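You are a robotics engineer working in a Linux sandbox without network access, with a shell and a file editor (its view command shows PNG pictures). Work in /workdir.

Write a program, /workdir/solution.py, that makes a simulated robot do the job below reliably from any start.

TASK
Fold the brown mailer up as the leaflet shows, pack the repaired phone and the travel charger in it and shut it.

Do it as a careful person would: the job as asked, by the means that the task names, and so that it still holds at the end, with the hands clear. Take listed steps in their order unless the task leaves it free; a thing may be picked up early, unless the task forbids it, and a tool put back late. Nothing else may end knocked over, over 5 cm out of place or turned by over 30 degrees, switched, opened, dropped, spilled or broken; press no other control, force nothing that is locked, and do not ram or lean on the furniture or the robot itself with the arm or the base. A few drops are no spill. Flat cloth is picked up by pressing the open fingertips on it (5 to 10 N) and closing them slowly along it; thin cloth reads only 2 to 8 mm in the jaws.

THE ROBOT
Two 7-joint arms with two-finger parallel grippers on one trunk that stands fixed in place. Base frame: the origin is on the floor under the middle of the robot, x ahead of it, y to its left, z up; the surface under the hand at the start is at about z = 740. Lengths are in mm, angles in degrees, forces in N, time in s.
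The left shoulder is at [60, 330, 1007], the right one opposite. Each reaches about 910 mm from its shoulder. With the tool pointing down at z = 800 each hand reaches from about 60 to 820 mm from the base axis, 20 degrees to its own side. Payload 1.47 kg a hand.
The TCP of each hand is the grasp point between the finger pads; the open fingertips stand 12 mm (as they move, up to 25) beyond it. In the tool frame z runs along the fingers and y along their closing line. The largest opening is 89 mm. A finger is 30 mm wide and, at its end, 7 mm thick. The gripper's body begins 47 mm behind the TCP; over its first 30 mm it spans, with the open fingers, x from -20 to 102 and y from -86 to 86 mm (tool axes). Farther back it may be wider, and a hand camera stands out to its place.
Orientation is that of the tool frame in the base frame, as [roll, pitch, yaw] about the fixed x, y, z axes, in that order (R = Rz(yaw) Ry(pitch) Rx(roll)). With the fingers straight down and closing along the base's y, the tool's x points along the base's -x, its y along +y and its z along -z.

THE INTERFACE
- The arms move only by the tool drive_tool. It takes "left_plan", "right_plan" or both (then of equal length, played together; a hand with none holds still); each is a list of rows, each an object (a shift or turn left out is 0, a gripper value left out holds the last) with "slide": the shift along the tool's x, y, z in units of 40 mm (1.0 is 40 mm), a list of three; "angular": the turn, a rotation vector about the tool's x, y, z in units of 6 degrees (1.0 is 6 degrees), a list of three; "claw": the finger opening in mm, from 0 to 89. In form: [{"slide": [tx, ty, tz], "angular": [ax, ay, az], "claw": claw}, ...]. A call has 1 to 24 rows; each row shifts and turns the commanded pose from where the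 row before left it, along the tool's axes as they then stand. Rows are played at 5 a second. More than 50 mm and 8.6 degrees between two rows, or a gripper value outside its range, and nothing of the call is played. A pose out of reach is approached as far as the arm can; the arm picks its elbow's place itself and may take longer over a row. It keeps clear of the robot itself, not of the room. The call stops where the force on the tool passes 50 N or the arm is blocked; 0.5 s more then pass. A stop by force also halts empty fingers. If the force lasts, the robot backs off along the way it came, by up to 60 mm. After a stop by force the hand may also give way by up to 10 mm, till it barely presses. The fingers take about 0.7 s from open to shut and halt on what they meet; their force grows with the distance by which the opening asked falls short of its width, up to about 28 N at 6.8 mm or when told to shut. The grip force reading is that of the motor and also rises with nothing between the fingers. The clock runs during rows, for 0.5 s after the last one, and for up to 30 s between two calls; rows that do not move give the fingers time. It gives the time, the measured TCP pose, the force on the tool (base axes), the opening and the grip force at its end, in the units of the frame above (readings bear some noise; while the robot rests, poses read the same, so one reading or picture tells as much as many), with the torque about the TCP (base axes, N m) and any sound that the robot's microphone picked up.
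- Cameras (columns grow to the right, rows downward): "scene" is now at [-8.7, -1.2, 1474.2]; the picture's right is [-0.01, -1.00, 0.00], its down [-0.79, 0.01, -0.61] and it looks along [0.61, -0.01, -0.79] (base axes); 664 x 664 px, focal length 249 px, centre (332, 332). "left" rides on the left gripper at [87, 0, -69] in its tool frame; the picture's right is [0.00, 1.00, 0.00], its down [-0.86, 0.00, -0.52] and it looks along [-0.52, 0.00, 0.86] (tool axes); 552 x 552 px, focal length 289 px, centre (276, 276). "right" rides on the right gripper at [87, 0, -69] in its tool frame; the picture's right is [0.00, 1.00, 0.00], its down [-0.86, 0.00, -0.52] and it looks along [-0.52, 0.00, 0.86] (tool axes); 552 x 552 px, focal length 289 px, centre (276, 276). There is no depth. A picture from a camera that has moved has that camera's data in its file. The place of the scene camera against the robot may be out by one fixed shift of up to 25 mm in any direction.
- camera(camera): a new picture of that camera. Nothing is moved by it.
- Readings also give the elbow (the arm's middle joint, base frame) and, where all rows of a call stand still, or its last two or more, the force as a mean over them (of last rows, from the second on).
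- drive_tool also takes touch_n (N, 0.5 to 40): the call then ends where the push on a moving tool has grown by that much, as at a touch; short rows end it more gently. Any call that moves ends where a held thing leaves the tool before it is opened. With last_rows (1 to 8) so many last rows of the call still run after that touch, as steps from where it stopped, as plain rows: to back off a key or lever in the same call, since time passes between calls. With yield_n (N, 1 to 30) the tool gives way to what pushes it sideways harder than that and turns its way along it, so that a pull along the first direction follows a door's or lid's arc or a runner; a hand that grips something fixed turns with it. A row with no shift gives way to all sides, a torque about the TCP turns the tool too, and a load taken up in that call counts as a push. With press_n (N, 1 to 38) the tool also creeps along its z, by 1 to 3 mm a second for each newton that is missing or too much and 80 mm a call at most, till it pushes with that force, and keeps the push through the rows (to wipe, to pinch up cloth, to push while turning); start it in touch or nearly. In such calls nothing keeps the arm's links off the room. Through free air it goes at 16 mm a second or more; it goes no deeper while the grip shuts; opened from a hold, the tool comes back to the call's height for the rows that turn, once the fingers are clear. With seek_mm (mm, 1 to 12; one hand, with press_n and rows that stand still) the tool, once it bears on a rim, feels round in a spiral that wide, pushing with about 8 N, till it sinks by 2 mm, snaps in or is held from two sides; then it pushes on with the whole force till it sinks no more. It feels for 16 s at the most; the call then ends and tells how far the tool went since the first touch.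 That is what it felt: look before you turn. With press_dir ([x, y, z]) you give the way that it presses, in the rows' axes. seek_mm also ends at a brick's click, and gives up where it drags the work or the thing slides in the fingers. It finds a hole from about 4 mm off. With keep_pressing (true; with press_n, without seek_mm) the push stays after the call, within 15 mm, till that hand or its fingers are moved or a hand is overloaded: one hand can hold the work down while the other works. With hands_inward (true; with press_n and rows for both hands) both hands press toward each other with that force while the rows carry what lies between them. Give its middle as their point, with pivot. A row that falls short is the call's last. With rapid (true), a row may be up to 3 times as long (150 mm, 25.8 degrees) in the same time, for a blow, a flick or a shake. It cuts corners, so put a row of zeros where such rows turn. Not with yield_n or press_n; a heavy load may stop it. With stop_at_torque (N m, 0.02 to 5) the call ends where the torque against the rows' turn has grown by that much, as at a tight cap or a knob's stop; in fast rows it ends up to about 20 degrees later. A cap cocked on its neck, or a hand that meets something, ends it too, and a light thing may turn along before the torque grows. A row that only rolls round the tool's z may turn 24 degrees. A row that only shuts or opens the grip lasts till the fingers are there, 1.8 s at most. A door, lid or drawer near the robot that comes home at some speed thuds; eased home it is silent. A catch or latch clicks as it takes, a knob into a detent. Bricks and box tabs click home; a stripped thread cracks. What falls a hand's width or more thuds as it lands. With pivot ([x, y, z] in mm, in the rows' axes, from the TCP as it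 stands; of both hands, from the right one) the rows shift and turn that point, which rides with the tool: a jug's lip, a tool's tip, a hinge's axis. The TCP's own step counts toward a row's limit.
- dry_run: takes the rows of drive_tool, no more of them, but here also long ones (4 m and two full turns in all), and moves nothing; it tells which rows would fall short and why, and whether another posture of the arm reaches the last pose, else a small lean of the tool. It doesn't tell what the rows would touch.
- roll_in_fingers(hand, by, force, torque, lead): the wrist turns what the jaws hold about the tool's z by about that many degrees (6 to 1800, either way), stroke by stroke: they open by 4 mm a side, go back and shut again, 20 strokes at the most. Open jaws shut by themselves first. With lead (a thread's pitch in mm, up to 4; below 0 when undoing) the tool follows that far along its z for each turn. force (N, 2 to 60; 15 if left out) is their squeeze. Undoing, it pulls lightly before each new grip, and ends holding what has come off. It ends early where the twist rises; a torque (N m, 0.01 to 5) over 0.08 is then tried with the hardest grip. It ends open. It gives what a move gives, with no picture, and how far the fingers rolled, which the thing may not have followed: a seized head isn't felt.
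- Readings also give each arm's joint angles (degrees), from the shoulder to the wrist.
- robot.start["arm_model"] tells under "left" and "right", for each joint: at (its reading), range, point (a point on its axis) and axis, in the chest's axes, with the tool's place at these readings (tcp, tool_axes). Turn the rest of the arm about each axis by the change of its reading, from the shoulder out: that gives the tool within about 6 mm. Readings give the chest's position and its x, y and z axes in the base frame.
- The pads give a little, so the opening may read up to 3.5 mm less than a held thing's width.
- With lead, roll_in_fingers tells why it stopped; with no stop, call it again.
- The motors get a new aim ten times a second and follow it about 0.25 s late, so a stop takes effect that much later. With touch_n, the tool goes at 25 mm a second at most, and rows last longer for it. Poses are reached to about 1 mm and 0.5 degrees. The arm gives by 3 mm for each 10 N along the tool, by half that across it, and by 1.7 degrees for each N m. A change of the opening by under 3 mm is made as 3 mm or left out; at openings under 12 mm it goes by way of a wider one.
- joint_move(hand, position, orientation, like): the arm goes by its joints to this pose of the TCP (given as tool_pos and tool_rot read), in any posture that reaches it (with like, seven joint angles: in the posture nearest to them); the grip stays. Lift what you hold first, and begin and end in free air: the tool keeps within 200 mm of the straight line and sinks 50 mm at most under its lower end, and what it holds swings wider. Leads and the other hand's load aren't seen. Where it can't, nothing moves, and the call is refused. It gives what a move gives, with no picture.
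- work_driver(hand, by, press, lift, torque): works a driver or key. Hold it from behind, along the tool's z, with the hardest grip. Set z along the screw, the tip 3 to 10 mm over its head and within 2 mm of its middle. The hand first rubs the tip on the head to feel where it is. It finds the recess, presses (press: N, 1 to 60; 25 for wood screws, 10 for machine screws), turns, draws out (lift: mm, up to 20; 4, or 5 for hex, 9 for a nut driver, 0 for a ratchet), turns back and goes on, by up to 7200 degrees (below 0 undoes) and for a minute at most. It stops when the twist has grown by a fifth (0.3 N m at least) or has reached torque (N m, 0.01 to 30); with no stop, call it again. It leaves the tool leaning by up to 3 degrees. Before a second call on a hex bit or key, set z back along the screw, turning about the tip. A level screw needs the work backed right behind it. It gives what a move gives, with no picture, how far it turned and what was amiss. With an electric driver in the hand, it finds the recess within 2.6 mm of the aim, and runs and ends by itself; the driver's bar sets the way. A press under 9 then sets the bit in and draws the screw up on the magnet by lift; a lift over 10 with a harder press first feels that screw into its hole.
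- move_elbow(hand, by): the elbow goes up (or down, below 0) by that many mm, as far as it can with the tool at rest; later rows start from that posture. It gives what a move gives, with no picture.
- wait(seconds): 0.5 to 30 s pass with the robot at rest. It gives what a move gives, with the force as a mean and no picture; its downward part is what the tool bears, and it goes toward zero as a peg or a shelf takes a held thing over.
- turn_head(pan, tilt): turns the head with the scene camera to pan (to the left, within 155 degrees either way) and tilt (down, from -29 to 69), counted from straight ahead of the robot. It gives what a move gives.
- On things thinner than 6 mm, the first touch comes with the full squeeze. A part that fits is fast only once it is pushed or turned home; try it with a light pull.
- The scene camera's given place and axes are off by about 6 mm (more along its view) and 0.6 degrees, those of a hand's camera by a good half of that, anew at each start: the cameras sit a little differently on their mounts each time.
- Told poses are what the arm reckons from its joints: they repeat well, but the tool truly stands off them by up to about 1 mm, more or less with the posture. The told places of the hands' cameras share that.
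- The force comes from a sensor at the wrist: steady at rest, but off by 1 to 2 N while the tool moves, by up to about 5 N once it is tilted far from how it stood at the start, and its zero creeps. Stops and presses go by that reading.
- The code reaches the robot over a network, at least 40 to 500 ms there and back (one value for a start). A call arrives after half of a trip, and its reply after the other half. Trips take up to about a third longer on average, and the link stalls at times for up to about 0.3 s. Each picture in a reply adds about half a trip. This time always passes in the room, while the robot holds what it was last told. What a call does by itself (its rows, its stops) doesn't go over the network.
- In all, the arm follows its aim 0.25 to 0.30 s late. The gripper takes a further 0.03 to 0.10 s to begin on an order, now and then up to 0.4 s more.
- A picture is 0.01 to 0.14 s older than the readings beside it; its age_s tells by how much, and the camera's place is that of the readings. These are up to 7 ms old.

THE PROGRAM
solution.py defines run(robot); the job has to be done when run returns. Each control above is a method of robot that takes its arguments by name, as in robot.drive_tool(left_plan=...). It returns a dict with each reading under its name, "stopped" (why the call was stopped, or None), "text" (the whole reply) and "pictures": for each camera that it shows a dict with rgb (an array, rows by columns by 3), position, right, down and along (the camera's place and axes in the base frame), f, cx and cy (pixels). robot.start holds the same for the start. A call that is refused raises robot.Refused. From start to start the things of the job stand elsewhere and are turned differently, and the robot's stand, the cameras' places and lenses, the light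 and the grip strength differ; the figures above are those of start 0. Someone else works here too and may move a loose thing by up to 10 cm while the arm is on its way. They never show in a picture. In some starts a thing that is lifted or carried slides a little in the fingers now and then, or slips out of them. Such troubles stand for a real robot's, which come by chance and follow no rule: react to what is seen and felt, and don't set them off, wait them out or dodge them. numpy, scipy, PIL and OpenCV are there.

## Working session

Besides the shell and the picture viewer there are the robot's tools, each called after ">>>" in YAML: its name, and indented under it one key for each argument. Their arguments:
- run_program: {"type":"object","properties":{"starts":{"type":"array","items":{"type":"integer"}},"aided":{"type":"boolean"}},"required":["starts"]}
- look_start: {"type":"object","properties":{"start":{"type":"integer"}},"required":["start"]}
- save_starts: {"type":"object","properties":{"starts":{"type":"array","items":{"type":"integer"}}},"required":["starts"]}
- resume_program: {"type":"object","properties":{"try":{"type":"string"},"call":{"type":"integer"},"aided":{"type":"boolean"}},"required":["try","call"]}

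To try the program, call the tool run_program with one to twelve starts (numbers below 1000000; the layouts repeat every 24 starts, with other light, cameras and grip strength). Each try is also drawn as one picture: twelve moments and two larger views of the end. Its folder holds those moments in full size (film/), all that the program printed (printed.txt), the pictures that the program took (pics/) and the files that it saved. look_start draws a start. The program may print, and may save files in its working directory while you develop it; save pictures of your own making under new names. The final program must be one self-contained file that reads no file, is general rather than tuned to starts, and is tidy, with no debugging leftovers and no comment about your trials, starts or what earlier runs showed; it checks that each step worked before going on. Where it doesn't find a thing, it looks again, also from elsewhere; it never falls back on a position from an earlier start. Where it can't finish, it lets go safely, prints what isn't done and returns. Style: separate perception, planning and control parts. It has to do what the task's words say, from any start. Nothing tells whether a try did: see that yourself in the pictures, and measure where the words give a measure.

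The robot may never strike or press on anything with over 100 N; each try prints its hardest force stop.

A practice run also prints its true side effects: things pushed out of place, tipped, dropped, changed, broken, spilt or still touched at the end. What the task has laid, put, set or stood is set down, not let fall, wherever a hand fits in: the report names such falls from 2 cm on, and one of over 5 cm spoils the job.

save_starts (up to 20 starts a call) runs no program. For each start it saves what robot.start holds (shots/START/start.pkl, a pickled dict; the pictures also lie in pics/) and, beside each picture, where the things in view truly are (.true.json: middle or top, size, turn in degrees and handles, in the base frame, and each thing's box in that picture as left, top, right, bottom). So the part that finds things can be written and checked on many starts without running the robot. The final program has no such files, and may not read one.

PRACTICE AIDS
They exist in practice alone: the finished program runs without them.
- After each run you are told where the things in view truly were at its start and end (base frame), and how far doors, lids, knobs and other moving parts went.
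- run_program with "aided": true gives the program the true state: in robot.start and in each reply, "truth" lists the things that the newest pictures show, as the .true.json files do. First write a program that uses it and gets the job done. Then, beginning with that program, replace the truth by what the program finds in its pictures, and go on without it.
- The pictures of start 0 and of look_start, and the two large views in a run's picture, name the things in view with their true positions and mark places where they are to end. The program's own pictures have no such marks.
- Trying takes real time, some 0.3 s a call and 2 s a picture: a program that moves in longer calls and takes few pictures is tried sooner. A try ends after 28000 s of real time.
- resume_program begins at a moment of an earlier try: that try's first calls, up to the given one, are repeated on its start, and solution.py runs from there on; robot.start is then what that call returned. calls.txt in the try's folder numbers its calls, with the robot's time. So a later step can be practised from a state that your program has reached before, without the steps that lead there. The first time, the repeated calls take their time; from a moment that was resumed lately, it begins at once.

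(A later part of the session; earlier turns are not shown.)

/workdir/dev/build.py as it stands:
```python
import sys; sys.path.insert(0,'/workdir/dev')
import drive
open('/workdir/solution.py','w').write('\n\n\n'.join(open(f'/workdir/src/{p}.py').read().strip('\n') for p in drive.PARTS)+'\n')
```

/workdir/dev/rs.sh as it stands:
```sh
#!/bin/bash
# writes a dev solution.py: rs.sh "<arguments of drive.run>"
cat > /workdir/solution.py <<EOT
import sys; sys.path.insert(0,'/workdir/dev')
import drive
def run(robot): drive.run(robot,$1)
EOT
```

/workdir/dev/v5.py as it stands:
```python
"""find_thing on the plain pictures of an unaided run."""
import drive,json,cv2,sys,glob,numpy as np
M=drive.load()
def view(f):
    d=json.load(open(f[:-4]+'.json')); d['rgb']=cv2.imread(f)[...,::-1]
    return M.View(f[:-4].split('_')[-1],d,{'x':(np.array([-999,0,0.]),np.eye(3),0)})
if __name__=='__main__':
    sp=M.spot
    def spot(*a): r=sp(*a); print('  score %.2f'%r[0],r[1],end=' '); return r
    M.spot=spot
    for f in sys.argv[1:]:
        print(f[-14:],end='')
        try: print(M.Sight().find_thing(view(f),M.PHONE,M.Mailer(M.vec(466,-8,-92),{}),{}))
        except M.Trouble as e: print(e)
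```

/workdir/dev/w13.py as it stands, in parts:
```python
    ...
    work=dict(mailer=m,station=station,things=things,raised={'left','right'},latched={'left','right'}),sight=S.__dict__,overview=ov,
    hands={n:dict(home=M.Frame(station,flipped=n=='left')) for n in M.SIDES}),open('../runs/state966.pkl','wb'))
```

>>> resume_program:
  try: "085_start966"
  call: 675
  aided: false

```text
start 966: the program crashed; ended at 1527 s after 0 calls; force stops 0; side effects: repaired phone was let fall 4 cm into its place; picture: runs/087_start966/film.png
truly, at the start (base frame, mm): brown mailer middle [436.0, 89.0, 741.0], turned 153.0 degrees; repaired phone middle [682.0, -110.0, 748.0], turned -14.0 degrees; brown mailer inside top [434.0, 85.0, 743.0], turned 153.0 degrees; travel charger middle [586.0, -128.0, 750.0], turned 127.0 degrees; brown mailer left lid wing middle [454.0, -115.0, 741.0], turned to 0.0 degrees (shut 90.0, open 0.0); brown mailer front wall middle [476.0, 166.0, 741.0], turned to 0.0 degrees (shut 90.0, open 0.0); brown mailer right front ear middle [369.0, 220.0, 741.0], turned to -0.0 degrees (shut 90.0, open 0.0); brown mailer tuck flap middle [320.0, -137.0, 741.0], turned to -0.0 degrees (shut 90.0, open 0.0); brown mailer lid middle [357.0, -65.0, 741.0], turned to -0.0 degrees (shut 90.0, open 0.0); brown mailer right outer wall middle [322.0, 148.0, 741.0], turned to -0.0 degrees (shut 90.0, open 0.0); brown mailer left back ear middle [504.0, -42.0, 741.0], turned to 0.0 degrees (shut 90.0, open 0.0); brown mailer back wall middle [396.0, 11.0, 741.0], turned to -0.0 degrees (shut 90.0, open 0.0); brown mailer left front ear middle [582.0, 110.0, 741.0], turned to -0.0 degrees (shut 90.0, open 0.0); brown mailer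 right wall top middle [292.0, 163.0, 741.0], turned to -0.0 degrees (shut 90.0, open 0.0); brown mailer left outer wall middle [551.0, 30.0, 741.0], turned to -0.0 degrees (shut 90.0, open 0.0); brown mailer right back ear middle [290.0, 67.0, 741.0], turned to 0.0 degrees (shut 90.0, open 0.0)
truly, at the end (base frame, mm): brown mailer middle [439.0, -2.0, 741.0], turned -91.0 degrees; repaired phone middle [511.0, -237.0, 748.0], turned -17.0 degrees; brown mailer inside top [443.0, -2.0, 743.0], turned -91.0 degrees; travel charger middle [565.0, -255.0, 750.0], turned 128.0 degrees; brown mailer right wall top middle [437.0, -97.0, 803.0], turned to 81.0 degrees (shut 90.0, open 0.0); brown mailer left wall top middle [441.0, 93.0, 803.0], turned to 80.5 degrees (shut 90.0, open 0.0); brown mailer right lid wing middle [516.0, -92.0, 858.0], turned to 86.2 degrees (shut 90.0, open 0.0); brown mailer right front ear middle [406.0, -97.0, 771.0], turned to 89.5 degrees (shut 90.0, open 0.0); brown mailer right outer wall middle [437.0, -101.0, 772.0], turned to 89.6 degrees (shut 90.0, open 0.0); brown mailer left front ear middle [409.0, 94.0, 771.0], turned to 89.5 degrees (shut 90.0, open 0.0); brown mailer left lid wing middle [520.0, 84.0, 858.0], turned to 87.5 degrees (shut 90.0, open 0.0); brown mailer left outer wall middle [441.0, 96.0, 772.0], turned to 89.6 degrees (shut 90.0, open 0.0); brown mailer right inner wall middle [437.0, -94.0, 774.0], turned to 98.2 degrees (shut 90.0, open 0.0); brown mailer left inner wall middle [441.0, 89.0, 774.0], turned to 98.7 degrees (shut 90.0, open 0.0); brown mailer right back ear middle [469.0, -98.0, 771.0], turned to 89.5 degrees (shut 90.0, open 0.0); brown mailer left back ear middle [472.0, 92.0, 771.0],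 turned to 89.5 degrees (shut 90.0, open 0.0)
truly, parts that move: brown mailer left lid wing turns from 90 (shut) to 0 (open) degrees: 0 at the start, 0 to 150.1 on the way, 87.5 at the end; brown mailer front wall turns from 90 (shut) to 0 (open) degrees: 0 at the start, 0 to 140.8 on the way, 90.1 at the end; brown mailer right front ear turns from 90 (shut) to 0 (open) degrees: -0 at the start, -12.2 to 146.4 on the way, 89.5 at the end; brown mailer tuck flap turns from 90 (shut) to 0 (open) degrees: -0 at the start, -0 to 142.8 on the way, 85.5 at the end; brown mailer lid turns from 90 (shut) to 0 (open) degrees: -0 at the start, -73 to 14.6 on the way, -42.9 at the end; brown mailer right outer wall turns from 90 (shut) to 0 (open) degrees: -0 at the start, -0 to 90.3 on the way, 89.6 at the end; brown mailer left back ear turns from 90 (shut) to 0 (open) degrees: 0 at the start, -4.9 to 145.4 on the way, 89.5 at the end; brown mailer back wall turns from 90 (shut) to 0 (open) degrees: -0 at the start, -0 to 103.1 on the way, 89.4 at the end
Traceback (most recent call last):
  File "solution.py", line 3, in run
    def run(robot): drive.run(robot,resume='state966.pkl')
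                    ~~~~~~~~~^^^^^^^^^^^^^^^^^^^^^^^^^^^^^
  File "/workdir/dev/drive.py", line 131, in run
    try: M.run(robot)
         ~~~~~^^^^^^^
  File "/workdir/src/p5_job.py", line 678, in run
    work = Workplace(robot)
  File "/workdir/dev/drive.py", line 127, in restore
    if isinstance(d['hold'],str): work.hands[n].hold=getattr(M,d['hold'])
                  ~^^^^^^^^
KeyError: 'hold'
```

```bash
cd /workdir/dev; sed -i "s/dict(home=M.Frame(station,flipped=n=='left'))/dict(home=M.Frame(station,flipped=n=='left'),hold=None)/" w13.py; python w13.py | tail -1; python build.py; cp ../solution.py ../keep/v6.py; ./rs.sh "resume='state966.pkl'"; cat ../solution.py; ls ../runs | tail -4
```

```text
{Thing(name='phone', size=(49, 114, 16), held_across=0, seat=(-22.5, -1, 90)): array([ 671. , -242.6,  344.5]), Thing(name='charger', size=(38, 52, 20), held_across=1, seat=(59, -1, 0)): array([ 564.3, -256.8,  132.6])}
import sys; sys.path.insert(0,'/workdir/dev')
import drive
def run(robot): drive.run(robot,resume='state966.pkl')
085_start981
085_start983
087_start966
state966.pkl
```

```bash
cd /workdir/runs; nproc; for d in 084_* 085_* 087_*; do echo $d $(stat -c %y $d/solution.py | cut -c12-19) $(stat -c %y $d/pics/000_scene.png 2>/dev/null| cut -c12-19) $(stat -c %y $d/film.png | cut -c12-19); done; ls -d 083* 086* 2>/dev/null
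```

```text
2
084_start493 03:55:11 00:00:00 00:00:00
084_start494 03:55:11 00:00:00 00:00:00
085_start963 05:03:03 00:00:00 00:00:00
085_start964 05:02:35 00:00:00 00:00:00
085_start966 05:02:49 00:00:00 00:00:00
085_start969 05:02:35 00:00:00 00:00:00
085_start970 05:02:34 00:00:00 00:00:00
085_start972 05:02:34 00:00:00 00:00:00
085_start973 05:03:03 00:00:00 00:00:00
085_start974 05:03:02 00:00:00 00:00:00
085_start977 05:02:48 00:00:00 00:00:00
085_start979 05:02:49 00:00:00 00:00:00
085_start981 05:03:03 00:00:00 00:00:00
085_start983 05:02:48 00:00:00 00:00:00
087_start966 07:38:16 00:00:00
```

```bash
cd /workdir; cp keep/v5.py solution.py; cmp solution.py runs/085_start963/solution.py && python -c "import runpy; print('identical to the tried program; run defined:', callable(runpy.run_path('solution.py')['run']))"
```

```text
identical to the tried program; run defined: True
```

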